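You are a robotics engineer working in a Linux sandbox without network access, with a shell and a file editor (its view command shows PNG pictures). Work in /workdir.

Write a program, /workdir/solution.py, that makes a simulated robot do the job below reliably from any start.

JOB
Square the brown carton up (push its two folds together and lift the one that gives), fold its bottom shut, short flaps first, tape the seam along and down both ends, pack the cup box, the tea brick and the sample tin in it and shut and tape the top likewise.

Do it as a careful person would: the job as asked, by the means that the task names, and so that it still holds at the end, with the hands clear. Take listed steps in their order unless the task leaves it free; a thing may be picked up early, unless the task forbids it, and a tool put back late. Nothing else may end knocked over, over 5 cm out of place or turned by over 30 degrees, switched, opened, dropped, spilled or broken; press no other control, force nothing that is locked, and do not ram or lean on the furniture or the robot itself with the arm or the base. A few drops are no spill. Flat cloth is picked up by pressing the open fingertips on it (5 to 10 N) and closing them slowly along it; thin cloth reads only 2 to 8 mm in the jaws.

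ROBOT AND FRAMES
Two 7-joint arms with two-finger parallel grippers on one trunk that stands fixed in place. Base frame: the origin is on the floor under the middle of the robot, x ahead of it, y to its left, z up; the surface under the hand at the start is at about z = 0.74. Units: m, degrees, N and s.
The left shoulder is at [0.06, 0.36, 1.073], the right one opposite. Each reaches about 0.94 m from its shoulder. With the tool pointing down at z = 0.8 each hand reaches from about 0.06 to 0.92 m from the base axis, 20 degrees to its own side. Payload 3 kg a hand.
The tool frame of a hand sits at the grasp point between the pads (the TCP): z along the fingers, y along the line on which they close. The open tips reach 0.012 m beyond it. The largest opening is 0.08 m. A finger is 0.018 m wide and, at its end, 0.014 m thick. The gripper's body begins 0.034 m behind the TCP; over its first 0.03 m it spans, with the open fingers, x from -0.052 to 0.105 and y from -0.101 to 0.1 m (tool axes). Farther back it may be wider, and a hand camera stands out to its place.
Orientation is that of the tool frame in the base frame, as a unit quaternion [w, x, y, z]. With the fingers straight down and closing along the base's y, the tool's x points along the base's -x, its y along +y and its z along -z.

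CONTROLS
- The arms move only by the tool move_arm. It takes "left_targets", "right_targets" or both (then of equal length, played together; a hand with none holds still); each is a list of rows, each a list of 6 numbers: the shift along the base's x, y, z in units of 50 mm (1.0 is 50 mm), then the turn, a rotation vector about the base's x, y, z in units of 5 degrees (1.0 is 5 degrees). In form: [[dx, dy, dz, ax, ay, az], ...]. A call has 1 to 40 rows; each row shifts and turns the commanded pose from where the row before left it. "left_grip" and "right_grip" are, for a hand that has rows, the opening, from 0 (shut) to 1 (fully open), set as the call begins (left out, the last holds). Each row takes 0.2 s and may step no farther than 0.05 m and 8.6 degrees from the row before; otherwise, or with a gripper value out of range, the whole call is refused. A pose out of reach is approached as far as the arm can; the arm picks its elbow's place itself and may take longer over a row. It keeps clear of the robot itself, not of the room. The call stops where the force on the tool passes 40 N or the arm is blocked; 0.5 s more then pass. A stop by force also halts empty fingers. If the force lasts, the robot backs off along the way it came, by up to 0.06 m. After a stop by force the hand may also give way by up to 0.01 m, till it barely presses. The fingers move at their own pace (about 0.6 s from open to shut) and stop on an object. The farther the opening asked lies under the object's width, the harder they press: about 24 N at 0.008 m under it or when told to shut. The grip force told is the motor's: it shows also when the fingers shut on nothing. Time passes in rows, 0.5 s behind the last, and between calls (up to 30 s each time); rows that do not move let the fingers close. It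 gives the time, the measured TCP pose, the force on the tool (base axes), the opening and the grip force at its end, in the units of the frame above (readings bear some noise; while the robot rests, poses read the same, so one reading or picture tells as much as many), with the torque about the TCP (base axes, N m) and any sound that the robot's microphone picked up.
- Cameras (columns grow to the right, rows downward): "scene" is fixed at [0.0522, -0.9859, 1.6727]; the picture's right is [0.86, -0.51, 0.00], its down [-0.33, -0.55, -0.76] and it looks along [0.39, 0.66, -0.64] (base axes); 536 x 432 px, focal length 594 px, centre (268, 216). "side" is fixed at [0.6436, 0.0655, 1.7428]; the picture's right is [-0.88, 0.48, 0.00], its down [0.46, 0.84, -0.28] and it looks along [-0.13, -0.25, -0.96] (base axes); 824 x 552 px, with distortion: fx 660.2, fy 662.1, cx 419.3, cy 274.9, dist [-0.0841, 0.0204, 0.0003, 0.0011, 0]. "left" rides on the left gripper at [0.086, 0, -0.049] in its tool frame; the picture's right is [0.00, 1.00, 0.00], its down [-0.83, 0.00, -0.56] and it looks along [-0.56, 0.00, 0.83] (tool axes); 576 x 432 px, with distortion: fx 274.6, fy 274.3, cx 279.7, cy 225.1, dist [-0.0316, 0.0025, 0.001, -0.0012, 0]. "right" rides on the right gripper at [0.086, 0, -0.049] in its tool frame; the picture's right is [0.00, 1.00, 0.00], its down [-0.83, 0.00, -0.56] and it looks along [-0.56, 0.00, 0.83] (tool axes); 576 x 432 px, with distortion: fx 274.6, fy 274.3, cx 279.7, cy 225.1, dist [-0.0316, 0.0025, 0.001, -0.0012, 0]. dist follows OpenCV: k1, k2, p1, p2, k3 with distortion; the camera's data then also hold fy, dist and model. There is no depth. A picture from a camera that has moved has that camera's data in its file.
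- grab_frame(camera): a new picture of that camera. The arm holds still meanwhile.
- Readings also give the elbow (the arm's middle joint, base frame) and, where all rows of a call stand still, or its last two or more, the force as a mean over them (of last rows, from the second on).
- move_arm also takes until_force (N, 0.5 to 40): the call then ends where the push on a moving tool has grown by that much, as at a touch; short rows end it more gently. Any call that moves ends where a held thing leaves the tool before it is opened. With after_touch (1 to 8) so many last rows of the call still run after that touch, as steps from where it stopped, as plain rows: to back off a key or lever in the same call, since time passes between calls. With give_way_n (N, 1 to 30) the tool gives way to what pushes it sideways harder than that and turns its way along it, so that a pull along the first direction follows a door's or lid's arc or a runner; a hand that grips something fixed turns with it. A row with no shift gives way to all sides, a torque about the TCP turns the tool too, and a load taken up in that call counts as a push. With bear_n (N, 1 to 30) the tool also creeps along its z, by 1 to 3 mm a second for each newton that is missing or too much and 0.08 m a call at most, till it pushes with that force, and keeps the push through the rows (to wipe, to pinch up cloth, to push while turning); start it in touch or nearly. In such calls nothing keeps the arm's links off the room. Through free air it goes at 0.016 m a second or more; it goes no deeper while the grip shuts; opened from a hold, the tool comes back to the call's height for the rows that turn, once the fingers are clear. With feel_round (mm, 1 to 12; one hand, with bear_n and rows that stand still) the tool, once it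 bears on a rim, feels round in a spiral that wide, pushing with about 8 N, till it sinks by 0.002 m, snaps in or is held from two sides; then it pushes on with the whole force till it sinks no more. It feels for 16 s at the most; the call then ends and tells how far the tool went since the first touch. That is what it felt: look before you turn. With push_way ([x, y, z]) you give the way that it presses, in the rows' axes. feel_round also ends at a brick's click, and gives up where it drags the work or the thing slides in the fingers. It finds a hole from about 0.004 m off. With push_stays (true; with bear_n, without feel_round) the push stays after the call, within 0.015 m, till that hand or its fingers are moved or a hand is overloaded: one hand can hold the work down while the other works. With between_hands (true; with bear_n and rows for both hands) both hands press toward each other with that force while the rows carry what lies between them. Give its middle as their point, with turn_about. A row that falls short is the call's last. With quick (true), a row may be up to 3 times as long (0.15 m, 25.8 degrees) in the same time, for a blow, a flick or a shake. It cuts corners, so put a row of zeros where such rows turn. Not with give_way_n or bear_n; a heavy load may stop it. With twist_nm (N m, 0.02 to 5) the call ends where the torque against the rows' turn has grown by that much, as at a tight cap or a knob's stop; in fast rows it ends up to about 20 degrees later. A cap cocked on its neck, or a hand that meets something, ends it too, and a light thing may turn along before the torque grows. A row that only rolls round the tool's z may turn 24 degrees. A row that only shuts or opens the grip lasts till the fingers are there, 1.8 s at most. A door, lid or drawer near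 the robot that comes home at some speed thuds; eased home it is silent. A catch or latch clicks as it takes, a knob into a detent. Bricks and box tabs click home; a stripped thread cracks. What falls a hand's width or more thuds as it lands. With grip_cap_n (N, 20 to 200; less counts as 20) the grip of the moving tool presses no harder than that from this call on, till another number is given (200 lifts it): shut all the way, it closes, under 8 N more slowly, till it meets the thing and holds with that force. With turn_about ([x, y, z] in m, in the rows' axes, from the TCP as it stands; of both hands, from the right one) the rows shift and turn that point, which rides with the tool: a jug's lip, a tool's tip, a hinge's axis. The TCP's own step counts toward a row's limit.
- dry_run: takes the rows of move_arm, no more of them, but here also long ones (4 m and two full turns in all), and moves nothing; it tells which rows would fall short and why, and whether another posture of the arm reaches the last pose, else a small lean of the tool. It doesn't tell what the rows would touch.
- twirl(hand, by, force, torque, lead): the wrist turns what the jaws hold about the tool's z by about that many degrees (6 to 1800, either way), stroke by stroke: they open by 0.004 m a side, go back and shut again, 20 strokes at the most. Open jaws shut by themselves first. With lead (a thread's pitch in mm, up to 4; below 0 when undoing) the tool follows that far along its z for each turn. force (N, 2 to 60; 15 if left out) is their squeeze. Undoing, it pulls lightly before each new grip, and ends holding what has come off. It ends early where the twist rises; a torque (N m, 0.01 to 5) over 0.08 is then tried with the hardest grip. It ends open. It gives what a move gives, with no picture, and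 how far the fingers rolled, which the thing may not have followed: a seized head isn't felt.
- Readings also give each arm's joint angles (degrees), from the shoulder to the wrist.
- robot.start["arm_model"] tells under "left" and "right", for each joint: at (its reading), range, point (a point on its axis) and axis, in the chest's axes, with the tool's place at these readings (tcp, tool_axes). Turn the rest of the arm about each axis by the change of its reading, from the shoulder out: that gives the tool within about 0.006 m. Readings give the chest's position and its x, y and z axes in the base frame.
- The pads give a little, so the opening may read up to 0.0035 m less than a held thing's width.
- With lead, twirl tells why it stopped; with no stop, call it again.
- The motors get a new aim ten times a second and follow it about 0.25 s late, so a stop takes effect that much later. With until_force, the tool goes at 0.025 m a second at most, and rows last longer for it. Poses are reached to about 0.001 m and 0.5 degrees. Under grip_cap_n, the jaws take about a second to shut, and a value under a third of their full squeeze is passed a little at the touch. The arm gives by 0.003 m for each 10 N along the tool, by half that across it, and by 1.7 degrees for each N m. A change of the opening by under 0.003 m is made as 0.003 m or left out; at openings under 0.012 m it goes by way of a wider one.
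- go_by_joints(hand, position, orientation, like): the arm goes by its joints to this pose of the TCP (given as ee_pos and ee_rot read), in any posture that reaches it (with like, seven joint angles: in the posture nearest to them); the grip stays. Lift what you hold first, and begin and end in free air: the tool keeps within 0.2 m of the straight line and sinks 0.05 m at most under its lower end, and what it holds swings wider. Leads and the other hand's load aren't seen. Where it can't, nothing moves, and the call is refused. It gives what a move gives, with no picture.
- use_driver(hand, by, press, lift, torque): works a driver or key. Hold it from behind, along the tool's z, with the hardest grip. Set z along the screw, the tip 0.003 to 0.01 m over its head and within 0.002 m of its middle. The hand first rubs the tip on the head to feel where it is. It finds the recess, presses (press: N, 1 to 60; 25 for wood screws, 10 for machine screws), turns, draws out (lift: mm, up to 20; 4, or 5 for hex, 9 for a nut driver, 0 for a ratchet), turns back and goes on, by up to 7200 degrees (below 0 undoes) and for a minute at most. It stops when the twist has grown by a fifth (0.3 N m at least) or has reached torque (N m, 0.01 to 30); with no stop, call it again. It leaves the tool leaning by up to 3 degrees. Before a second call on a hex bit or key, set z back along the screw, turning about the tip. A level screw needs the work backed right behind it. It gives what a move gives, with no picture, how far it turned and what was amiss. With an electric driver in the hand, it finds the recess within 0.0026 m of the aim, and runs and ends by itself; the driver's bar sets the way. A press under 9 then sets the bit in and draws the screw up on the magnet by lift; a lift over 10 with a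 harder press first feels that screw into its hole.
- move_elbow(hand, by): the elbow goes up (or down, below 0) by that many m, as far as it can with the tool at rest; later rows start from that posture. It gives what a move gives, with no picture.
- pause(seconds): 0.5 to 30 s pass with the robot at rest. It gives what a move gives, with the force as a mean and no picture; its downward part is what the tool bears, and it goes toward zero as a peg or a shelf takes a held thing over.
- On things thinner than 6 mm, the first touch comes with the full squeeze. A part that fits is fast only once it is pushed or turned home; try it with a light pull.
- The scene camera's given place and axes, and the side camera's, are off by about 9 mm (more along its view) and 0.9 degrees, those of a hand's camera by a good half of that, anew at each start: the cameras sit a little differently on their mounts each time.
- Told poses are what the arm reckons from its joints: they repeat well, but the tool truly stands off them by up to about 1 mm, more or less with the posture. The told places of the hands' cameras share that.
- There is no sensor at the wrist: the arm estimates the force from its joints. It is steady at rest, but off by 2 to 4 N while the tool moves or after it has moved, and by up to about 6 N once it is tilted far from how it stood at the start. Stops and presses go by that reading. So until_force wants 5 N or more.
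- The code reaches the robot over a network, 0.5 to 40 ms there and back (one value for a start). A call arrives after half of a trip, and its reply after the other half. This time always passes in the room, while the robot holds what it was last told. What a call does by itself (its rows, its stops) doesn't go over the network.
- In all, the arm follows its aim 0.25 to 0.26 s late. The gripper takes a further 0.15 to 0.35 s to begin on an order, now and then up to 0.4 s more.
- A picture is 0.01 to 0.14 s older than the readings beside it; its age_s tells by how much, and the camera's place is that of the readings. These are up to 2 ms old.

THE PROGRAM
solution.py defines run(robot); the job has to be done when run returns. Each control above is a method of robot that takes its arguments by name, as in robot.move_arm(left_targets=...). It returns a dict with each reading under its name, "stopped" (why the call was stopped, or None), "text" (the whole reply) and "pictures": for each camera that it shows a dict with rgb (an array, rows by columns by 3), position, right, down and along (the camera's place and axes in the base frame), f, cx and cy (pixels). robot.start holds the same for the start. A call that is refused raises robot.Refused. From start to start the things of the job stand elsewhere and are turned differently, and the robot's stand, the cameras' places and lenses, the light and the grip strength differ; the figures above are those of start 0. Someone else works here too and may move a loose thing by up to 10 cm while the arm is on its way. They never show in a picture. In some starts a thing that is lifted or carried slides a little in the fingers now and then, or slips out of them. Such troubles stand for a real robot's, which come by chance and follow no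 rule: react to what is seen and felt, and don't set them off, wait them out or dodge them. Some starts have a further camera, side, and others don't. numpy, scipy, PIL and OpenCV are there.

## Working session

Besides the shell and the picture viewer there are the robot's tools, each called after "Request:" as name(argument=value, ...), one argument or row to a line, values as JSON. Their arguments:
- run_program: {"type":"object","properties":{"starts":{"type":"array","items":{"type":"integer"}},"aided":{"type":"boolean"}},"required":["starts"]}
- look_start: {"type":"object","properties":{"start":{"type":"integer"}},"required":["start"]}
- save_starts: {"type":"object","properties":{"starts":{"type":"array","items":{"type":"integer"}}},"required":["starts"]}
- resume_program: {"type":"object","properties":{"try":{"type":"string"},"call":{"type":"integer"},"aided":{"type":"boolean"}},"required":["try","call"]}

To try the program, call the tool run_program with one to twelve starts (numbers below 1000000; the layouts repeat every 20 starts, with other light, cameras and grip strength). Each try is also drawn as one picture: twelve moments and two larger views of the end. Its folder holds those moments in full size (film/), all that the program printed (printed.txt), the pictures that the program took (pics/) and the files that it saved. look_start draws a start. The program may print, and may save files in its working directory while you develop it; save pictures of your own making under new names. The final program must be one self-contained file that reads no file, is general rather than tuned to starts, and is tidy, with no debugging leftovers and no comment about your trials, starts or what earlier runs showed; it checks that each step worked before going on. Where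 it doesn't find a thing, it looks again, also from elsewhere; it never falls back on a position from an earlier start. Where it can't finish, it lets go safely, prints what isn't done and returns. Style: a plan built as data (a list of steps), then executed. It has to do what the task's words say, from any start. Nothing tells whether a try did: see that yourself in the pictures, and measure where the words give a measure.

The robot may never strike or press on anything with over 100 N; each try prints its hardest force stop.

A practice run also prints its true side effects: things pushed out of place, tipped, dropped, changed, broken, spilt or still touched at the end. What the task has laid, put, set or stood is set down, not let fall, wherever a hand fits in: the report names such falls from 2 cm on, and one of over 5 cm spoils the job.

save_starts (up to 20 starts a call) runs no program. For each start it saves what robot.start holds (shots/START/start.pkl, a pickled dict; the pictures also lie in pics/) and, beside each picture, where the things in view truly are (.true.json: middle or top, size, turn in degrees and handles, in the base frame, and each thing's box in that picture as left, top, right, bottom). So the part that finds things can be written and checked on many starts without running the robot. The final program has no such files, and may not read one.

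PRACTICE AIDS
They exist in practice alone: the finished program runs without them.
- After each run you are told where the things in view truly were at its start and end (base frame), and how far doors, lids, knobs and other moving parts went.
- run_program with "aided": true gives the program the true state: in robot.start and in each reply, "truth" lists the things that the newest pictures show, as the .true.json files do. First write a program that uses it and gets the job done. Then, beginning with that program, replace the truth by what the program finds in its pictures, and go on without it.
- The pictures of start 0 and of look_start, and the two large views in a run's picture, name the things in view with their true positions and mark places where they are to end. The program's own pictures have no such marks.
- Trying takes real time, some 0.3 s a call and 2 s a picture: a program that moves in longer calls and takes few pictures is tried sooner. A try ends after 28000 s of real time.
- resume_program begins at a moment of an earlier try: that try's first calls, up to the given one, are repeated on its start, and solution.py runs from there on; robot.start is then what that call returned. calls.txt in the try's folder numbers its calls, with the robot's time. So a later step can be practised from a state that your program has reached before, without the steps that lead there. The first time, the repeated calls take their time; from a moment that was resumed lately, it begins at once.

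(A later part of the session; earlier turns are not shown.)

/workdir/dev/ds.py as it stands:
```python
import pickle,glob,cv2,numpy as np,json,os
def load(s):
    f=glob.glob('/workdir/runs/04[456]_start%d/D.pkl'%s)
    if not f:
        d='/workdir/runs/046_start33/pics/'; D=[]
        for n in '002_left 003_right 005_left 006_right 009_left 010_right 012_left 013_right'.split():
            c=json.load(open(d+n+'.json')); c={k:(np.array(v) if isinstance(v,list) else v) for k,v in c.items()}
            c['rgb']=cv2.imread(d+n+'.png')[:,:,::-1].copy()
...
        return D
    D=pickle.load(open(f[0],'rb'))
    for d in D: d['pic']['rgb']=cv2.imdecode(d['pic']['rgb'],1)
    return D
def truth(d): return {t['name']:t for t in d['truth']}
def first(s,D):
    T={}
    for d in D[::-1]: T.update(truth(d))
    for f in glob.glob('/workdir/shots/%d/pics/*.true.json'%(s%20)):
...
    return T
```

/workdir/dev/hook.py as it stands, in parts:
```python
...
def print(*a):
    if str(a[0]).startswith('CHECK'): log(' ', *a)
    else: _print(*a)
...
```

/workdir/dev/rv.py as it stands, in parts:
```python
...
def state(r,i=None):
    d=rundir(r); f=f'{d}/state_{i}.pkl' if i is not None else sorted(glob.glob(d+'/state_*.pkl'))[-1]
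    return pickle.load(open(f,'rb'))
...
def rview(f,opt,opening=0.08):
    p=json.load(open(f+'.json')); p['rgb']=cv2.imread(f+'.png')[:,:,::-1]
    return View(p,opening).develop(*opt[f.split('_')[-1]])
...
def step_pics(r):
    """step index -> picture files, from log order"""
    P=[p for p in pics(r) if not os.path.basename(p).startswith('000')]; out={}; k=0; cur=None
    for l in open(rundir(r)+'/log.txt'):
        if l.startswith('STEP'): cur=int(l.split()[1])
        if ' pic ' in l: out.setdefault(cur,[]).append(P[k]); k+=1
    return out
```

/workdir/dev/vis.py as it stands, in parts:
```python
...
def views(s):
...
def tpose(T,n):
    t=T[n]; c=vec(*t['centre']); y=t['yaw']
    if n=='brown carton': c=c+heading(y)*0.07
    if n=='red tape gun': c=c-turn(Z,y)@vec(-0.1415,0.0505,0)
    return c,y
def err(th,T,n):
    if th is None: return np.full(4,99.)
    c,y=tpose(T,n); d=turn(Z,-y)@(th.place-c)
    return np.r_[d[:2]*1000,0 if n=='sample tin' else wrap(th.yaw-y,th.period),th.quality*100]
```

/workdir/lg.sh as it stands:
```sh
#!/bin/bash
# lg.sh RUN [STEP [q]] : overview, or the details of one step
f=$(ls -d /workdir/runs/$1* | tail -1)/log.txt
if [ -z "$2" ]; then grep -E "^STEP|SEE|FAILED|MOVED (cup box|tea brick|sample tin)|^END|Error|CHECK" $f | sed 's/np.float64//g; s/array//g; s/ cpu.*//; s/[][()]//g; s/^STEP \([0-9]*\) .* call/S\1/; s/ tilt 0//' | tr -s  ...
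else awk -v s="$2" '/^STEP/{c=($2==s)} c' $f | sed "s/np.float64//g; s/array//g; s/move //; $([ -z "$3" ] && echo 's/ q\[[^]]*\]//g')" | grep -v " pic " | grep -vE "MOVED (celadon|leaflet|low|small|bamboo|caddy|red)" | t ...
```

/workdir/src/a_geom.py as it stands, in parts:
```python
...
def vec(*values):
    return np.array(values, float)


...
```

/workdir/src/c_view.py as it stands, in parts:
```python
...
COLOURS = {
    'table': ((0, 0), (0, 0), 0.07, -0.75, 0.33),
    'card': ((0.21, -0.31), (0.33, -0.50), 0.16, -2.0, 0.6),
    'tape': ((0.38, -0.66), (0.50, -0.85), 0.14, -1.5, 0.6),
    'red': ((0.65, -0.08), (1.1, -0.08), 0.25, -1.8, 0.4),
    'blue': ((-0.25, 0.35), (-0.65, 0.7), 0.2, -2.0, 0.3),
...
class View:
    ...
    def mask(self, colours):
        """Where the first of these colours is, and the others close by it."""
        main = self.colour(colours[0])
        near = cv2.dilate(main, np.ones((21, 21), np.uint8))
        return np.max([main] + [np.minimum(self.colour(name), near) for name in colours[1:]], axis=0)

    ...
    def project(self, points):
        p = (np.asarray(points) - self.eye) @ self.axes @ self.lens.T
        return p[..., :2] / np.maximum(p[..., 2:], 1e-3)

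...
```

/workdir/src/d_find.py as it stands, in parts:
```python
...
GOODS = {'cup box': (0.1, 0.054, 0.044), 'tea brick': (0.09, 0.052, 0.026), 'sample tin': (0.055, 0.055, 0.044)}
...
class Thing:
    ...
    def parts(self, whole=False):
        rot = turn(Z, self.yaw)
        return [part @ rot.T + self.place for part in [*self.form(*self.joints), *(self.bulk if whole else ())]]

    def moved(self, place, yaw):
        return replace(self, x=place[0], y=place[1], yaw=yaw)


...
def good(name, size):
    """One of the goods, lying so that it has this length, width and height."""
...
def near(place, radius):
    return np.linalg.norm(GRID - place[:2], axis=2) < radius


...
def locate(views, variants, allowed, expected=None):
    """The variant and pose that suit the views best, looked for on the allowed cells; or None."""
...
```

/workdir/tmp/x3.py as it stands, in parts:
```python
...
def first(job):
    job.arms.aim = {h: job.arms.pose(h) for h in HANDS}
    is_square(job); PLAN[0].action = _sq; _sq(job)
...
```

View /workdir/tmp/t.png

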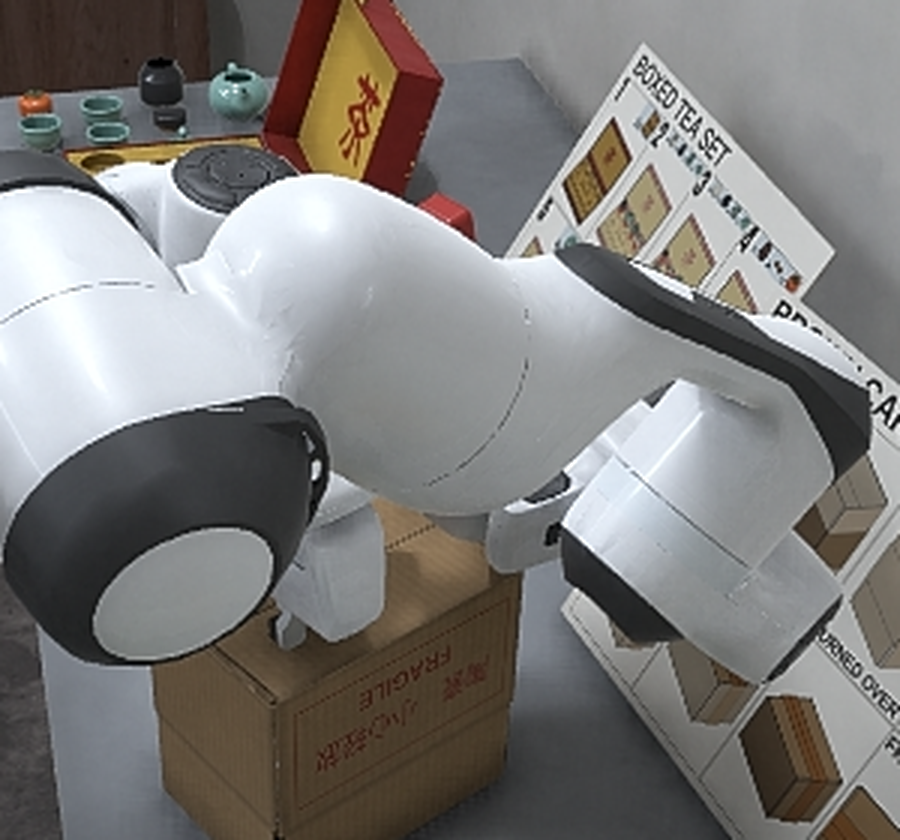

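```bash
cd /workdir && ./lg.sh 058_start21 14 | head -30;  ./lg.sh 058_start21 15 | head -24; ./lg.sh 058_start21 16 | head -24
```

```text
STEP 14 pack the cup box call 197 t=378
 .198 383s l[0.458 0.287 1. ] F[-2 2 2] g80 
 .199 385s l[0.458 0.288 0.829] F[-1 0 2] g80 
 locate blue 0.4579 0.2865 7.3 q0.70 []
 SEE cup box q0.70 err [-1.1 -1.5] 0.3 tilt 0
 .201 387s l[0.457 0.288 0.829] F[0 0 2] g72 
 .202 388s l[0.457 0.287 0.784] F[0 0 2] g72 
 .203 389s l[0.457 0.287 0.784] F[0 0 2] g52 
 .204 390s paus l[0.457 0.287 0.784] F[0 0 2] g52 r[ 0.528 -0.246 1.173] F[ 0 -1 1] g80 
 .205 392s l[0.458 0.287 0.844] F[0 0 0] g52 
 .206 394s l[0.457 0.287 0.964] F[-1 1 -1] g52 
 .207 399s l[ 0.517 -0.054 0.965] F[-2 0 1] g52 
 .208 401s l[ 0.518 -0.053 0.874] F[-2 1 0] g52 
 .209 403s l[ 0.533 -0.056 0.824] F[-2 0 16] g52 btf=-79 ftf=-81 
 MOVED cup box [ 0.531 -0.056 0.801] [ 0.53 -0.058 0.769] 179.0 4
 .210 406s l[ 0.534 -0.057 0.829] F[-2 2 4] g66 btf=-66 ftf=-70 
 .211 408s l[ 0.517 -0.051 0.987] F[1 1 0] g66 btf=-57 ftf=-56 
 FAILED the left hand fell short of its aim
 .212 409s l[ 0.517 -0.051 0.987] F[0 1 1] g78 
 .213 411s l[ 0.517 -0.05 1.107] F[0 0 1] g78 
 .214 412s r[ 0.528 -0.246 1.173] F[-1 1 1] g80 
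 .215 413s r[ 0.528 -0.246 1.2 ] F[0 2 0] g80 
 .216 416s l[0.526 0.14 1.173] F[ 0 2 -1] g78 r[ 0.528 -0.246 1.174] F[-1 0 2] g80 
 locate card 0.5000 -0.0534 -0.5 q0.90 [ -2. -58. -56. 1. -1.]
 SEE carton 0.500 -0.053 -0.5 q0.90 [ -2. -58. -56. 1. -1.] err (([ 1. , -0.9]), (-0.2)) btf=-57 ftf=-56 rw=87 cpu 1.1
 CHECK cup box 48.59875
STEP 15 pack the tea brick call 218 t=416
 .219 419s l[0.612 0.247 1.001] F[-1 1 1] g78 
 .220 420s l[0.612 0.246 0.829] F[-2 0 3] g78 
 locate cream 0.6126 0.2440 104.1 q0.69 []
 SEE tea brick q0.69 err [ 0.6 -2. ] -0.9 tilt 0
 .222 422s l[0.612 0.244 0.829] F[-1 1 2] g70 
 .223 423s l[0.612 0.244 0.766] F[0 1 1] g70 
 .224 425s l[0.612 0.244 0.766] F[0 1 1] g52 
 .225 426s paus l[0.612 0.244 0.766] F[0 1 1] g52 r[ 0.527 -0.246 1.174] F[ 0 1 -1] g80 
 .226 428s l[0.612 0.245 0.827] F[-2 1 0] g52 
 .227 429s l[0.612 0.244 0.966] F[0 0 1] g52 
 .228 432s l[ 0.499 -0.054 0.965] F[0 0 0] g52 
 .229 434s l[ 0.499 -0.054 0.876] F[-1 -2 0] g52 
 .230 438s l[ 0.499 -0.053 0.823] F[0 0 0] g52 rtf=-3 
 MOVED tea brick [ 0.499 -0.051 0.81 ] [ 0.498 -0.051 0.802] 90.0 4
 .231 440s l[ 0.499 -0.054 0.823] F[0 0 0] g64 
 .232 442s l[ 0.499 -0.054 1.001] F[-1 0 2] g64 
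 .233 444s l[0.525 0.14 1.175] F[-1 0 2] g80 r[ 0.528 -0.247 1.174] F[0 0 1] g80 
 locate card 0.4992 -0.0533 -0.7 q0.92 [ -3. -58. -56. -1. -3.]
 SEE carton 0.499 -0.053 -0.7 q0.92 [ -3. -58. -56. -1. -3.] err (([ 0.2, -0.3]), (-0.1)) btf=-57 ftf=-56 rw=87 cpu 1.1
 CHECK tea brick 148.40128
STEP 16 pack the sample tin call 235 t=444
 .236 447s l[0.547 0.321 1.001] F[-2 0 2] g80 
 .237 449s l[0.547 0.321 0.831] F[1 1 1] g80 
 locate green 0.5499 0.3187 -7.3 q0.94 []
 SEE sample tin q0.94 err [-0.1 -1.3] 4.7 tilt 0
 .239 450s l[0.549 0.319 0.83 ] F[-1 0 1] g73 
 .240 451s l[0.55 0.319 0.785] F[0 2 3] g73 
 .241 453s l[0.548 0.319 0.785] F[0 1 2] g54 
 .242 454s paus l[0.548 0.319 0.785] F[0 1 2] g54 r[ 0.528 -0.246 1.174] F[ 0 1 -2] g80 
 .243 455s l[0.549 0.319 0.846] F[-2 1 0] g54 
 .244 457s l[0.548 0.32 0.966] F[-2 0 1] g54 
 .245 460s l[ 0.453 -0.052 0.966] F[-1 2 3] g54 
 .246 462s l[ 0.453 -0.052 0.877] F[-2 2 1] g54 
 .247 464s l[ 0.44 -0.053 0.83 ] F[-3 -1 12] g54 btf=-74 ftf=-75 
 MOVED sample tin [ 0.441 -0.053 0.806] [ 0.444 -0.055 0.769] -117.0 0
 .248 467s l[ 0.441 -0.053 0.833] F[-2 1 4] g68 btf=-67 ftf=-67 
 .249 469s l[ 0.45 -0.051 0.992] F[-2 1 1] g68 btf=-57 ftf=-56 
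 FAILED the left hand fell short of its aim
 .250 470s l[ 0.451 -0.052 0.992] F[-2 0 1] g80 
 .251 472s l[ 0.451 -0.051 1.111] F[-1 0 1] g80 
 .252 473s r[ 0.528 -0.246 1.174] F[ 0 -2 1] g80 
 .253 474s r[ 0.528 -0.247 1.2 ] F[-1 1 -2] g80 
 .254 477s l[0.526 0.14 1.173] F[0 0 1] g80 r[ 0.527 -0.246 1.173] F[0 0 0] g80 
 locate card 0.4990 -0.0537 -0.7 q0.91 [ -3. -58. -56. -1. -3.]
```

```bash
cd /workdir && cat dev/rv.py; for r in 21 26 28 31; do echo; echo == $r; ./lg.sh 058_start$r | tail -14 | cut -c1-420; done
```

```text
# helpers to look at pictures of a run
exec(open('/workdir/dev/vis.py').read())
import glob,json
def rundir(r): return sorted(glob.glob('/workdir/runs/'+r+'*'))[-1]
def state(r,i=None):
    d=rundir(r); f=f'{d}/state_{i}.pkl' if i is not None else sorted(glob.glob(d+'/state_*.pkl'))[-1]
    return pickle.load(open(f,'rb'))
def pics(r): return [f[:-4] for f in sorted(glob.glob(rundir(r)+'/pics/*.png'),key=lambda f:int(os.path.basename(f).split('_')[0])) if f.endswith(('left.png','right.png'))]
def rview(f,opt,opening=0.08):
    p=json.load(open(f+'.json')); p['rgb']=cv2.imread(f+'.png')[:,:,::-1]
    return View(p,opening).develop(*opt[f.split('_')[-1]])
def unfold(v,c,yaw,H,img=None):
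    s,w=np.meshgrid(np.arange(-0.2,0.2,0.0007),np.arange(-0.06,0.06,0.0007)); e=0.1037
    P=np.dstack([np.clip(s,-e,e),w,H+0.002-np.maximum(np.abs(s)-e,0)])@turn(Z,yaw).T+vec(c[0],c[1],TABLE)
    im=cv2.remap(v.rgb if img is None else img,v.project(P).astype(np.float32),None,cv2.INTER_LINEAR)
    for k in (-0.05,0,):
        for sg in(1,-1): im[:8,int((sg*(e-k)+0.2)/0.0007)]=255
    return im
def step_pics(r):
    """step index -> picture files, from log order"""
    P=[p for p in pics(r) if not os.path.basename(p).startswith('000')]; out={}; k=0; cur=None
    for l in open(rundir(r)+'/log.txt'):
        if l.startswith('STEP'): cur=int(l.split()[1])
        if ' pic ' in l: out.setdefault(cur,[]).append(P[k]); k+=1
    return out

== 21
S9 118 t=205 | SEE tape gun q0.90 err 0.2 -0.6 0.1 | CHECK handle 20.0 | SEE carton 0.488 -0.033 27.5 q0.89 1. 76. 77. err -1.4, -1.2, -0.1 bbf=90 fbf=90 lbf=90 rbf=90 rw=87 | CHECK tape 69 69 69 69 68 68 70 67 66 67 68 68 69 68 68 70 66 39 38 24 20 20 20 19 19 20 20 17 7 0 | CHECK tape 64 64 66 66 67 67 67 68 67 68 69 67 68 67 69 63 41 74 78 77 76 74 74 73 71 67 37 6 0 0
S10 161 t=308 | SEE carton 0.502 -0.053 -0.2 q0.85 2. err -0.1, -0.9, -0.2 bbf=90 fbf=90 lbf=90 rbf=90 rw=87
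S11 169 t=319 | SEE carton 0.498 -0.053 -0.6 q0.71 -1. err 33.5, -2.4, -0.6 bbf=90 fbf=90 rbf=90 rw=87
S12 178 t=336 | SEE carton 0.501 -0.053 -0.5 q0.94 -3. 1. 0. 2. -2. err 1. , -0.7, -0.3 rw=87
S13 188 t=355 | SEE carton 0.500 -0.053 -0.5 q0.90 -2. -58. -56. 1. -2. err 0.6, -0.8, -0.2 btf=-57 ftf=-56 rw=87
S14 197 t=378 | SEE cup box q0.70 err -1.1 -1.5 0.3 | MOVED cup box 0.531 -0.056 0.801 0.53 -0.058 0.769 179.0 4 | FAILED the left hand fell short of its aim | SEE carton 0.500 -0.053 -0.5 q0.90 -2. -58. -56. 1. -1. err 1. , -0.9, -0.2 btf=-57 ftf=-56 rw=87 | CHECK cup box 48.59875
S15 218 t=416 | SEE tea brick q0.69 err 0.6 -2. -0.9 | MOVED tea brick 0.499 -0.051 0.81 0.498 -0.051 0.802 90.0 4 | SEE carton 0.499 -0.053 -0.7 q0.92 -3. -58. -56. -1. -3. err 0.2, -0.3, -0.1 btf=-57 ftf=-56 rw=87 | CHECK tea brick 148.40128
S16 235 t=444 | SEE sample tin q0.94 err -0.1 -1.3 4.7 | MOVED sample tin 0.441 -0.053 0.806 0.444 -0.055 0.769 -117.0 0 | FAILED the left hand fell short of its aim | SEE carton 0.499 -0.054 -0.7 q0.91 -3. -58. -56. -1. -3. err 0. , -0.7, -0.1 btf=-57 ftf=-56 rw=87 | CHECK sample tin 8.964139
S17 256 t=477 | SEE carton 0.500 -0.054 -2.9 q0.93 -2. -58. -55. 13. 21. err 0.3, -0.7, -0.1 btf=-57 ftf=-56 ltf=87 rtf=86 rw | FAILED check
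S17 266 t=508 | SEE carton 0.500 -0.053 -4.9 q0.92 -2. -62. -55. 14. 23. err 0. , -0.8, -0.1 btf=-57 ftf=-56 ltf=87 rtf=87 rw | FAILED check
S17 276 t=541 | SEE carton 0.500 -0.054 -6.8 q0.93 -2. -59. -55. err -0.1, -0.9, -0.1 btf=-57 ftf=-56 ltf=87 rtf=87 rw=87
S18 286 t=574 | SEE carton 0.498 -0.055 -7.2 q0.92 -3. 50. 53. err 0.3, -0.6, -0.1 btf=46 ftf=46 ltf=88 rtf=88 rw=87
S19 296 t=603 | MOVED cup box 0.527 -0.063 0.769 0.516 -0.023 0.769 -153.0 4 | MOVED tea brick 0.495 -0.052 0.802 0.484 -0.032 0.802 118.0 4 | MOVED sample tin 0.442 -0.051 0.769 0.44 -0.061 0.769 -90.0 0 | SEE carton 0.487 -0.033 27.2 q0.93 -3. 43. 46. err -0.2, -1.2, -0.3 btf=46 ftf=46 ltf=88 rtf=88 rw=87
S20 304 t=617 | SEE tape gun q0.90 err 0.7 0.3 0.4 | CHECK handle 20.4 | SEE carton 0.488 -0.033 26.6 q0.93 -4. 76. 79. err -0.8, -1. , -0.2 btf=90 ftf=90 ltf=90 rtf=90 rw=87 | CHECK tape 68 67 67 68 67 68 68 66 69 67 68 67 66 68 66 69 61 40 38 31 30 28 29 26 26 26 30 33 35 33 | CHECK tape 64 64 66 66 67 68 68 68 69 68 68 69 68 68 68 67 50 69 80 77 72 71 69 65 63 55 36 29 28 27 |END call 347 None bbf=90 btf=90 fbf=90

== 26
S6 119 t=196 | SEE carton 0.467 -0.061 -0.3 q0.92 2. -0. -1. err 0.6, -0.7, -0.3 lbf=90 rbf=90 rw=87
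S7 128 t=212 | SEE carton 0.468 -0.060 -0.3 q0.90 3. 55. 55. err 0.7, -0.4, 0.3 bbf=50 fbf=50 lbf=90 rbf=90 rw=87
S8 137 t=237 | SEE carton 0.463 -0.033 27.5 q0.92 3. 52. 50. err 0.3, -1.3, 0.6 bbf=50 fbf=50 lbf=90 rbf=90 rw=87
S9 145 t=249 | SEE tape gun q0.89 err 1.5 1.4 0.3 | CHECK handle 20.8 | SEE carton 0.464 -0.033 27.7 q0.88 3. 78. 77. err 0.4, -0.5, 0.0 bbf=90 fbf=90 lbf=90 rbf=90 rw=87 | CHECK tape 69 69 70 70 70 69 70 69 68 69 69 69 70 71 71 70 53 39 24 17 15 15 16 17 17 16 14 6 1 0 | CHECK tape 65 66 64 68 66 69 68 68 68 68 69 69 69 69 71 72 68 49 68 55 51 47 45 42 43 38 36 23 5 0
S10 188 t=352 | SEE carton 0.465 -0.060 0.0 q0.91 3. err 0.8, -0.8, 0.0 bbf=90 fbf=90 lbf=90 rbf=90 rw=87
S11 196 t=364 | SEE carton 0.462 -0.059 0.3 q0.74 -0. err 34.3, -0.1, 0.3 bbf=90 fbf=90 rbf=90 rw=87
S12 205 t=381 | SEE carton 0.465 -0.061 -0.3 q0.95 -3. -0. -0. 2. -1. err 1.2, -0.9, 0.2 rw=87
S13 216 t=401 | SEE carton 0.464 -0.061 -0.3 q0.94 -2. -56. -55. 1. -1. err 0.7, -0.5, 0.3 btf=-56 ftf=-56 rw=87
S14 224 t=422 | SEE cup box q0.70 err -1.4 -0.8 0.0 | MOVED cup box 0.498 -0.063 0.801 0.499 -0.063 0.769 0.0 0 | FAILED the left hand fell short of its aim | SEE carton 0.464 -0.061 -0.3 q0.93 -2. -56. -55. 1. -0. err 1.1, -0.8, 0.0 btf=-56 ftf=-56 rw=87 | CHECK cup box 47.724804
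S15 245 t=458 | SEE tea brick q0.66 err 7.8 -0.5 -0.1 | FAILED the tea brick slipped out of the fingers | SEE carton 0.464 -0.061 -0.3 q0.93 -2. -55. -55. 1. -0. err 0.9, -0.9, 0.0 btf=-56 ftf=-56 rw=87 | CHECK tea brick 79.887276
S16 260 t=479 | SEE sample tin q0.91 err -0.6 -2.1 -1.7 | MOVED sample tin 0.407 -0.063 0.807 0.408 -0.064 0.769 170.0 0 | FAILED the left hand fell short of its aim | SEE carton 0.464 -0.062 -0.3 q0.93 -2. -55. -55. 1. -2. err 0.9, -1.1, -0.1 btf=-56 ftf=-56 rw=87 | CHECK sample tin 13.150186
S17 281 t=512 | SEE carton 0.468 -0.062 -2.6 q0.96 -2. -56. -55. 13. 18. err 0.2, -0.2, 0.2 btf=-56 ftf=-56 ltf=86 rtf=86 rw= | FAILED check
S17 291 t=543 | SEE carton 0.469 -0.061 -4.6 q0.96 -2. -56. -55. 14. 20. err 0.8, -0.2, -0.1 btf=-56 ftf=-56 ltf=87 rtf=87 rw | FAILED check
S17 301 t=577 | SEE carton 0.470 -0.061 -6.6 q0.96 -2. -56. -55. 16. 21. err 0.4, -0.9, 0.1 btf=-56 ftf=-56 ltf=87 rtf=87 rw= | FAILED check |END call 315 615.5 bbf=90 btf=-56 fbf=90 ftf=-56 lbf=89 ltf=87 rbf=89 rtf=87 rw=87

== 28
S2 12 t=12 | SEE carton 0.493 0.008 -82.8 q0.98 err 1. , 0.8, 0.2 rw=2 | SEE carton 0.501 -0.111 -89.7 q0.98 err 1.8, 0.2, 0.3 rw=2
S3 24 t=32 | SEE carton 0.501 -0.057 -89.7 q0.87 85. err 0.9, 62.6, 0.3 rw=85
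S4 59 t=85 | SEE carton 0.502 -0.064 -89.6 q0.91 5. 1. -0. -1. -0. err 1.5, -0.2, -0.1 rw=84
S5 69 t=104 | SEE carton 0.501 -0.066 -89.1 q0.86 0. 0. -1. err 1.3, -1. , 0.1 lbf=90 rbf=90 rw=89
S6 78 t=132 | SEE carton 0.504 -0.068 -0.2 q0.97 3. -0. 0. err 0.6, -0.3, -0.2 lbf=90 rbf=90 rw=87
S7 87 t=147 | SEE carton 0.503 -0.070 -0.0 q0.86 3. 55. 50. err 0.9, -0.2, -0.0 bbf=50 fbf=50 lbf=90 rbf=90 rw=87
S8 96 t=172 | SEE carton 0.486 -0.034 27.4 q0.89 2. 53. 52. err -0.1, -1.2, 0.2 bbf=50 fbf=50 lbf=90 rbf=90 rw=87
S9 104 t=185 | SEE tape gun q0.92 err 0.1 -1.7 -0.2 | CHECK handle 21.0 | SEE carton 0.487 -0.033 27.9 q0.88 2. 83. 82. err -0.8, -1.4, 0.5 bbf=90 fbf=90 lbf=90 rbf=90 rw=87 | CHECK tape 68 69 68 70 68 69 69 69 69 68 67 69 68 68 68 70 66 33 28 2 0 0 0 1 0 0 1 1 0 0 | FAILED check
S9 146 t=287 | SEE tape gun q0.89 err -0. -0.5 0.1 | CHECK handle 20.4 | SEE carton 0.487 -0.033 28.1 q0.89 2. 82. 82. err -1. , -0.5, 0.3 bbf=90 fbf=90 lbf=90 rbf=90 rw=87 | CHECK tape 69 69 69 69 70 70 68 68 68 68 66 68 67 68 71 71 67 34 25 1 0 0 0 0 0 0 0 0 0 -1 | FAILED check
S9 188 t=385 | SEE tape gun q0.89 err 0.2 0. 0.3 | CHECK handle 20.4 | SEE carton 0.488 -0.033 28.5 q0.88 2. 83. 82. err -0.3, -0.4, 0.4 bbf=90 fbf=90 lbf=90 rbf=90 rw=87 | CHECK tape 68 68 69 68 68 69 68 68 67 68 67 68 68 69 68 70 64 31 24 1 0 0 0 0 0 -1 0 2 0 0 | FAILED check
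S9 231 t=487 | SEE tape gun q0.89 err 0.1 -1.1 -0.1 | CHECK handle 21.0 | SEE carton 0.488 -0.034 28.7 q0.88 2. 83. 82. err -0.6, -0.7, 0.5 bbf=90 fbf=90 lbf=90 rbf=90 rw=87 | CHECK tape 67 68 69 69 68 67 68 69 67 68 67 67 68 67 68 69 65 33 24 1 0 0 0 0 0 1 -1 0 1 0 | FAILED check
S9 274 t=587 | SEE tape gun q0.92 err -0.7 -0.8 -0.0 | CHECK handle 20.6 | SEE carton 0.488 -0.034 28.8 q0.89 2. 83. 82. err -0.6, -0.3, 0.3 bbf=90 fbf=90 lbf=90 rbf=90 rw=87 | CHECK tape 69 67 70 69 68 68 68 67 68 67 69 69 68 69 69 71 66 35 27 1 0 0 0 0 0 1 0 0 0 0 | FAILED check
S9 316 t=685 | SEE tape gun q0.88 err 0. -1. -0.1 | CHECK handle 20.6 | SEE carton 0.488 -0.034 28.9 q0.88 2. 83. 82. err -0.2, -0.7, 0.2 bbf=90 fbf=90 lbf=90 rbf=90 rw=87 | CHECK tape 68 68 69 69 69 69 68 68 66 68 67 68 67 68 68 70 65 32 21 1 0 0 0 0 0 0 0 1 1 0 | FAILED check
S9 358 t=785 | SEE tape gun q0.92 err -0. -0.7 0.1 | CHECK handle 21.0 | SEE carton 0.489 -0.034 29.2 q0.89 2. 83. 82. err -0.5, -0.2, 0.4 bbf=90 fbf=90 lbf=90 rbf=90 rw=87 | CHECK tape 69 69 69 68 70 69 69 68 70 69 70 69 69 69 68 71 63 32 21 -1 0 -1 -1 -1 0 0 0 0 0 0 | FAILED check |END call 404 887.6 bbf=90 fbf=90 lbf=90 rbf=90 rw=87

== 31
S6 117 t=187 | SEE carton 0.477 -0.128 -0.1 q0.93 2. -0. -0. err -0. , -0.5, -0.1 lbf=90 rbf=90 rw=87
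S7 126 t=203 | SEE carton 0.477 -0.131 0.2 q0.92 2. 54. 53. err -0.1, 0.9, 0.5 bbf=50 fbf=50 lbf=90 rbf=90 rw=87
S8 135 t=227 | SEE carton 0.463 -0.033 27.0 q0.91 2. 52. 51. err -0.8, -0.2, -0.2 bbf=50 fbf=50 lbf=90 rbf=90 rw=87
S9 143 t=240 | SEE tape gun q0.89 err 0.9 -1.3 -0.5 | CHECK handle 19.8 | SEE carton 0.463 -0.032 27.3 q0.90 2. 79. 76. err -0.7, 0.1, -0.1 bbf=90 fbf=90 lbf=90 rbf=90 rw=87 | CHECK tape 70 70 71 70 70 70 70 70 70 69 71 69 70 70 70 72 62 41 35 21 18 17 17 18 18 16 16 9 2 0 | CHECK tape 66 68 68 67 67 68 68 67 70 69 71 71 71 72 72 69 47 62 53 47 43 39 37 37 33 30 18 2 0 1
S10 186 t=340 | SEE carton 0.477 -0.128 0.1 q0.89 2. err 0.1, 0.5, 0.4 bbf=90 fbf=90 lbf=90 rbf=90 rw=87
S11 194 t=351 | SEE carton 0.475 -0.130 -1.1 q0.76 -2. err 33.9, -1.2, -0.7 bbf=90 fbf=90 rbf=90 rw=87
S12 203 t=369 | SEE carton 0.477 -0.129 -0.4 q0.92 -3. 0. 1. 2. -1. err 0.3, 0.5, 0.1 rw=87
S13 214 t=389 | SEE carton 0.476 -0.128 -0.7 q0.94 -2. -57. -57. 1. 0. err 0.1, 0.4, -0.1 btf=-56 ftf=-56 rw=87
S14 222 t=410 | SEE cup box q0.76 err -1.3 -0.9 0.2 | MOVED cup box 0.51 -0.129 0.795 0.51 -0.131 0.769 179.0 0 | FAILED the left hand fell short of its aim | SEE carton 0.476 -0.128 -0.8 q0.93 -3. -57. -57. 1. 0. err -0.2, 0. , -0.2 btf=-56 ftf=-56 rw=87 | CHECK cup box 47.39091
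S15 243 t=443 | SEE tea brick q0.65 err -10.4 -0.3 1.0 | MOVED tea brick 0.475 -0.115 0.81 0.47 -0.115 0.802 90.0 4 | SEE carton 0.475 -0.127 -1.0 q0.94 -3. -58. -57. -1. -1. err -0.1, 0.1, -0.1 btf=-56 ftf=-56 rw=87 | CHECK tea brick 122.75399
S16 260 t=474 | SEE sample tin q0.94 err -0.4 -2.3 23.1 | MOVED sample tin 0.416 -0.127 0.807 0.419 -0.128 0.769 -9.0 0 | FAILED the left hand fell short of its aim | SEE carton 0.474 -0.127 -1.0 q0.92 -3. -57. -58. -1. -1. err -0.6, 0.2, -0.2 btf=-56 ftf=-56 rw=87 | CHECK sample tin 10.273969
S17 282 t=512 | SEE carton 0.476 -0.128 -3.2 q0.94 -2. -59. -61. 13. 21. err -0.3, -0.8, -0.1 btf=-56 ftf=-56 ltf=87 rtf=86 r | FAILED check
S17 292 t=542 | SEE carton 0.476 -0.127 -5.5 q0.95 -3. -58. -60. 14. 22. err -0.3, -0.3, -0.4 btf=-56 ftf=-56 ltf=87 rtf=87 r | FAILED check
S17 302 t=573 | SEE carton 0.477 -0.126 -7.6 q0.96 -3. -58. -60. 15. 24. err -0.3, 0. , -0.5 btf=-56 ftf=-56 ltf=87 rtf=87 rw | FAILED check |END call 316 609.6 bbf=90 btf=-56 fbf=90 ftf=-56 lbf=89 ltf=87 rbf=89 rtf=87 rw=87
```

```bash
cd /workdir && cat dev/vis.py | head -60; cat > tmp/b1.py <<'EOF'
exec(open('/workdir/dev/rv.py').read())
ims=[]
for r in ('058_start26','058_start31','058_start21'):
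    S=state(r,15); opt=S['rest']['optics']; f=step_pics(r)[15][0]; v=rview(f,opt)
    t=S['things']['tea brick']; last=good('tea brick',t[3]).moved(t[:2],t[2])
    fnd=locate([v],[last],near(last.place,0.12),last); print(r,t[:3],fnd.x,fnd.y,fnd.yaw,fnd.quality)
    im=v.rgb.copy(); m=(v.mask(('cream',))*255).astype(np.uint8); m=np.dstack([m]*3)
    for I in (im,m):
        cv2.polylines(I,[cv2.convexHull(v.project(np.vstack(fnd.parts())).astype(np.int32))],True,(255,0,0),1)
        cv2.polylines(I,[cv2.convexHull(v.project(np.vstack(last.parts())).astype(np.int32))],True,(0,255,0),1)
    ims.append(np.vstack([im,m]))
cv2.imwrite('tmp/t.png',cv2.resize(np.hstack(ims)[:,:,::-1],None,fx=0.8,fy=0.8))
EOF
python3 tmp/b1.py
```

```text
import sys,time,os; sys.path.insert(0,'/workdir/dev')
for _f in sorted(os.listdir('/workdir/src')):
    if _f.endswith('.py'): exec(compile(open('/workdir/src/'+_f).read(),_f,'exec'))
from ds import *
np.set_printoptions(precision=1,suppress=True,linewidth=200)
CAL=pickle.load(open('/workdir/tmp/cal2.pkl','rb')) if os.path.exists('/workdir/tmp/cal2.pkl') else {}
def views(s):
    D=load(s)
    for d in D: d['v']=View(d['pic'],d['grip'])
    for h in HANDS:
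        if (s,h) not in CAL:
            V=[d['v'] for d in D if d['hand']==h and d['label']=='survey']
            CAL[s,h]=(mounting_error(V),table_grey(V)); pickle.dump(CAL,open('/workdir/tmp/cal2.pkl','wb'))
    for d in D: d['v'].develop(*CAL[s,d['hand']])
    return D
def grid(ims,n,f='/workdir/tmp/t.png'):
    ims=list(ims)
    while len(ims)%n: ims.append(ims[0]*0)
    cv2.imwrite(f,np.vstack([np.hstack(ims[i:i+n]) for i in range(0,len(ims),n)])[:,:,::-1])
def classes(v):
    col=dict(table=(128,128,128),card=(190,140,70),tape=(255,120,0),red=(255,0,0),blue=(0,0,255),green=(0,200,0),cream=(255,255,150))
    im=sum(v.colour(k)[...,None]*np.array(c) for k,c in col.items())
    im[v.clear==0]=(60,0,60)
    return np.clip(im,0,255).astype(np.uint8)
def draw(v,things,col=(0,255,255)):
    im=v.rgb.copy()
    for t in things:
        if t is None: continue
        P=t.parts(); w,n=outline(v,P)
        for p in v.project(w@np.vstack(P)): cv2.circle(im,tuple(np.round(p*8).astype(int)),8,col,-1,shift=3)
    return im
def tpose(T,n):
    t=T[n]; c=vec(*t['centre']); y=t['yaw']
    if n=='brown carton': c=c+heading(y)*0.07
    if n=='red tape gun': c=c-turn(Z,y)@vec(-0.1415,0.0505,0)
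    return c,y
def err(th,T,n):
    if th is None: return np.full(4,99.)
    c,y=tpose(T,n); d=turn(Z,-y)@(th.place-c)
    return np.r_[d[:2]*1000,0 if n=='sample tin' else wrap(th.yaw-y,th.period),th.quality*100]
058_start26 (np.float64(0.6520000000000005), np.float64(0.22400000000000098), 0) 0.6577806454555079 0.22345662208540787 -0.10200482892943653 0.65625
058_start31 (np.float64(0.5680000000000004), np.float64(0.1440000000000009), 0) 0.5575812698285271 0.14271459121303096 0.996538904844488 0.6547619047619048
058_start21 (np.float64(0.612360727343211), np.float64(0.246134680928786), np.float64(104.56639795385937)) 0.6125782505692842 0.24399540430487354 104.12414501148498 0.6888888888888889
```

View /workdir/tmp/t.png

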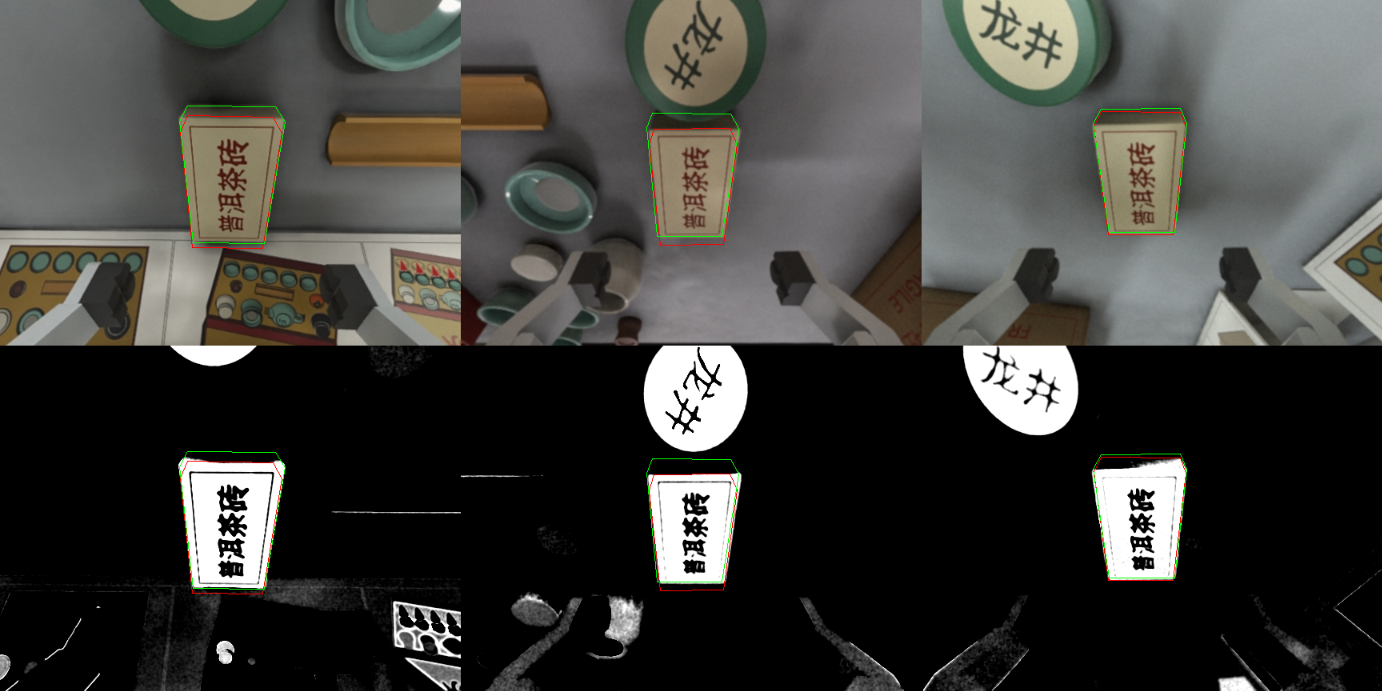

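```bash
cd /workdir && cat > tmp/b2.py <<'EOF'
exec(open('/workdir/dev/rv.py').read())
np.set_printoptions(precision=2)
for r,(x,y) in (('058_start26',(290,140)),('058_start31',(290,150)),('058_start21',(270,147))):
    S=state(r,15); opt=S['rest']['optics']; f=step_pics(r)[15][0]; v=rview(f,opt)
    for yy in range(y-16,y+20,5): print(r,yy,v.tint[yy,x-20:x+20].mean(0),v.light[yy,x-20:x+20].mean().round(2))
EOF
python3 tmp/b2.py; cat dev/ds.py | head -30; ls tmp/*.py
```

```text
058_start26 124 [ 0.03 -0.05] -1.45
058_start26 129 [ 0.06 -0.11] -1.6
058_start26 134 [ 0.09 -0.21] -1.14
058_start26 139 [ 0.08 -0.19] -0.8
058_start26 144 [ 0.08 -0.2 ] -0.66
058_start26 149 [ 0.08 -0.2 ] -0.12
058_start26 154 [ 0.09 -0.23] -0.03
058_start26 159 [ 0.21 -0.26] -0.42
058_start31 134 [-0.3  -0.27] -0.65
058_start31 139 [-0.37 -0.27] -0.67
058_start31 144 [-0.36 -0.26] -0.65
058_start31 149 [-0.25 -0.23] -0.62
058_start31 154 [ 0.03 -0.29] -1.06
058_start31 159 [ 0.07 -0.3 ] -0.94
058_start31 164 [ 0.09 -0.22] -0.0
058_start31 169 [ 0.18 -0.23] -0.13
058_start21 131 [-0.01  0.  ] -0.5
058_start21 136 [ 0.   -0.03] -0.67
058_start21 141 [ 0.07 -0.2 ] -0.69
058_start21 146 [ 0.07 -0.21] -0.55
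058_start21 151 [ 0.07 -0.22] -0.5
058_start21 156 [ 0.07 -0.2 ] 0.11
058_start21 161 [ 0.08 -0.19] 0.23
058_start21 166 [ 0.11 -0.19] 0.16
import pickle,glob,cv2,numpy as np,json,os
def load(s):
    f=glob.glob('/workdir/runs/04[456]_start%d/D.pkl'%s)
    if not f:
        d='/workdir/runs/046_start33/pics/'; D=[]
        for n in '002_left 003_right 005_left 006_right 009_left 010_right 012_left 013_right'.split():
            c=json.load(open(d+n+'.json')); c={k:(np.array(v) if isinstance(v,list) else v) for k,v in c.items()}
            c['rgb']=cv2.imread(d+n+'.png')[:,:,::-1].copy()
            D.append(dict(label='survey',hand=n[4:],pic=c,grip=0.08,truth=json.load(open('/workdir/shots/13/pics/000_left.true.json'))['things']))
        return D
    D=pickle.load(open(f[0],'rb'))
    for d in D: d['pic']['rgb']=cv2.imdecode(d['pic']['rgb'],1)
    return D
def truth(d): return {t['name']:t for t in d['truth']}
def first(s,D):
    T={}
    for d in D[::-1]: T.update(truth(d))
    for f in glob.glob('/workdir/shots/%d/pics/*.true.json'%(s%20)):
        for t in json.load(open(f))['things']: T.setdefault(t['name'],t)
    return T
tmp/b1.py
tmp/b2.py
tmp/c1.py
tmp/c10.py
tmp/c2.py
tmp/c3.py
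tmp/c4.py
tmp/c5.py
tmp/c6.py
tmp/c7.py
tmp/c8.py
tmp/c9.py
tmp/f1.py
tmp/f2.py
tmp/g1.py
tmp/g2.py
tmp/k1.py
tmp/k10.py
tmp/k2.py
tmp/k3.py
tmp/k4.py
tmp/k5.py
tmp/k6.py
tmp/k7.py
tmp/k8.py
tmp/k9.py
tmp/l2.py
tmp/sh2.py
tmp/sheet.py
tmp/t1.py
tmp/v1.py
tmp/v2.py
tmp/v3.py
tmp/v4.py
tmp/v5.py
tmp/v6.py
tmp/v7.py
tmp/w.py
tmp/x1.py
tmp/x2.py
tmp/x3.py
tmp/x4.py
tmp/x5.py
```

```bash
cd /workdir && cat > tmp/b3.py <<'EOF'
exec(open('/workdir/dev/rv.py').read())
SET={'old':COLOURS['cream'],'new':((0.05, -0.18), (0.1, -0.24), 0.09, -1.3, 1.0)}
for r in ('058_start26','058_start31','058_start21'):
    S=state(r,15); opt=S['rest']['optics']; f=step_pics(r)[15][0]; v=rview(f,opt)
    t=S['things']['tea brick']; last=good('tea brick',t[3]).moved(t[:2],t[2])
    for k in SET:
        COLOURS['cream']=SET[k]
        fnd=locate([v],[last],near(last.place,0.12),last); print(r,k,(fnd.place-last.place)*1000,round(fnd.yaw,1),round(fnd.quality,2))
for s in range(20,40):
    D=views(s); T=first(s,D); V=[d['v'] for d in D if d['label']=='survey']; out=[]
    for k in SET:
        COLOURS['cream']=SET[k]
        for n in ('tea brick','sample tin'):
            out.append(np.round(err(locate(V,[good(n,GOODS[n])],near(vec(0.5,-0.1),0.75)),T,n)).astype(int))
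        for d in D:
            if 'brick' in d['label']:
                c,y=tpose(truth(d),'tea brick'); last=good('tea brick',GOODS['tea brick']).moved(c+0.003,y)
                out.append(np.round(err(locate([d['v']],[last],near(last.place,0.12),last),truth(d),'tea brick')).astype(int))
        out.append('|')
    print(s,*out)
print({d['label'] for d in D})
EOF
python3 tmp/b3.py
```

```text
058_start26 old [ 5.8 -0.5  0. ] -0.1 0.66
058_start26 new [-1.4 -0.4  0. ] 0.3 0.92
058_start31 old [-10.4  -1.3   0. ] 1.0 0.65
058_start31 new [-1.3 -1.4  0. ] 0.3 0.82
058_start21 old [ 0.2 -2.1  0. ] 104.1 0.69
058_start21 new [ 0.  -0.9  0. ] 105.0 0.94
20 [ 1  0  0 95] [ 0  1  0 98] [-1  1  0 87] [-1  1  0 72] | [ 1  0  0 97] [ 0  1  0 98] [ 0  1  0 92] [ 0  1 -1 95] |
21 [ 0  0  0 94] [-1  0  0 95] [ 0  0  0 93] [-2  0  0 90] | [ 0  0  0 94] [-1  0  0 95] [ 0 -1  0 93] [-1  0  0 91] |
22 [ 1  3  0 88] [-2 -2  0 90] [ 1  2  0 90] [ 4  2  1 74] | [ 1  3  0 88] [-2 -2  0 90] [ 1  2  0 93] [ 1  2  0 84] |
23 [ 1  0 -1 86] [-1 -2  0 98] [ 1  0  0 93] [ 2  0 -1 76] | [ 1  0 -1 97] [-1 -2  0 98] [ 0  0  0 94] [ 0  0  0 89] |
24 [-1 -2 -1 89] [-1 -2  0 97] [ 0 -1  0 94] [-2 -1  1 91] | [-1 -2  0 91] [-1 -2  0 97] [ 0 -1  0 92] [-1 -1  0 89] |
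25 [-1 -1  0 89] [-1  1  0 96] [-1  1  0 94] [-1  1  0 95] | [-2 -1  0 96] [-1  1  0 96] [-1  1  0 94] [-1  1  0 90] |
26 [ 0  0  0 97] [ 1 -2  0 94] [ 0  0  0 94] [-1  0  0 95] | [ 0  0 -1 98] [ 1 -2  0 94] [ 0  0  0 94] [-1  0  0 95] |
27 [ 0  0  0 97] [ 0  1  0 96] [ 0 -2  0 94] [ 1 -2  0 94] | [ 0  0  0 97] [ 1  1  0 94] [ 0 -1  0 91] [ 0 -1  0 95] |
28 [ 0 -1  0 83] [ 1  0  0 98] [-1 -1  0 94] [-2  0  0 95] | [ 0 -1  0 96] [ 1  0  0 98] [-1 -1  0 94] [-1  0  0 96] |
29 [ 3  1  0 97] [-2  1  0 97] [ 2  1  0 93] [ 2  1  0 95] | [ 3  1  0 97] [-2  1  0 97] [ 1  1  0 92] [ 1  1  0 92] |
30 [ 0 -1  0 94] [ 0  0  0 98] [-1  0  0 93] [-1  0  0 95] | [ 0 -1  0 97] [ 0  0  0 98] [-1  0  0 93] [-1  0  0 95] |
31 [-1  0 -1 94] [ 0 -1  0 92] [ 0  1  1 93] [-2  1  1 63] | [-1  0 -1 95] [ 0 -1  0 92] [ 0  0  1 93] [-2  1  1 59] |
32 [ 0  1  0 96] [ 2  0  0 97] [ 1  1  0 94] [ 2  0  0 95] | [ 0  1  0 97] [ 2  0  0 97] [ 1  1  0 86] [ 1  1  0 86] |
33 [ 0  0  0 97] [ 0  0  0 97] | [ 0  0  0 97] [ 0  0  0 97] |
34 [ 0  1  0 97] [ 1 -1  0 97] [ 0 -1  0 94] [ 0 -1  0 95] | [ 0  1  0 97] [ 1 -1  0 97] [ 0 -1  0 94] [ 0 -1  0 95] |
35 [-1 -1  0 97] [-1  1  0 97] [-2  1  0 94] [-2  1  0 95] | [-1 -1  0 97] [-1  1  0 97] [-1  1  0 94] [-1  1  0 95] |
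36 [ 2 -1  0 94] [ 0 -2  0 98] [-1  2  1 94] [-2  2  0 93] | [ 2 -1  0 97] [ 0 -2  0 98] [ 0  2  0 94] [ 0  2  0 95] |
37 [-2  2  0 95] [-1 -1  0 98] [ 0  1  0 94] [ 1  1  1 95] | [-2  2  0 94] [-1 -1  0 98] [ 0  1  0 94] [ 0  1  0 93] |
38 [ 0 -1  0 97] [-2 -2  0 98] [ 1 -1  0 94] [ 1  0  0 95] | [ 0 -1  0 97] [-2 -2  0 98] [ 1 -1  0 94] [ 1  0  0 94] |
39 [-1 -1  0 93] [-1 -1  0 94] [-2  0  0 94] [-1  0  0 95] | [-1 -1  0 96] [-1 -2  0 94] [-2  0  0 94] [-1  0  0 95] |
{'sample tin', 'sample tin low', 'gun', 'gun low', 'survey', 'flat', 'flat low', 'tea brick', 'cup box', 'cup box low', 'tea brick low'}
```

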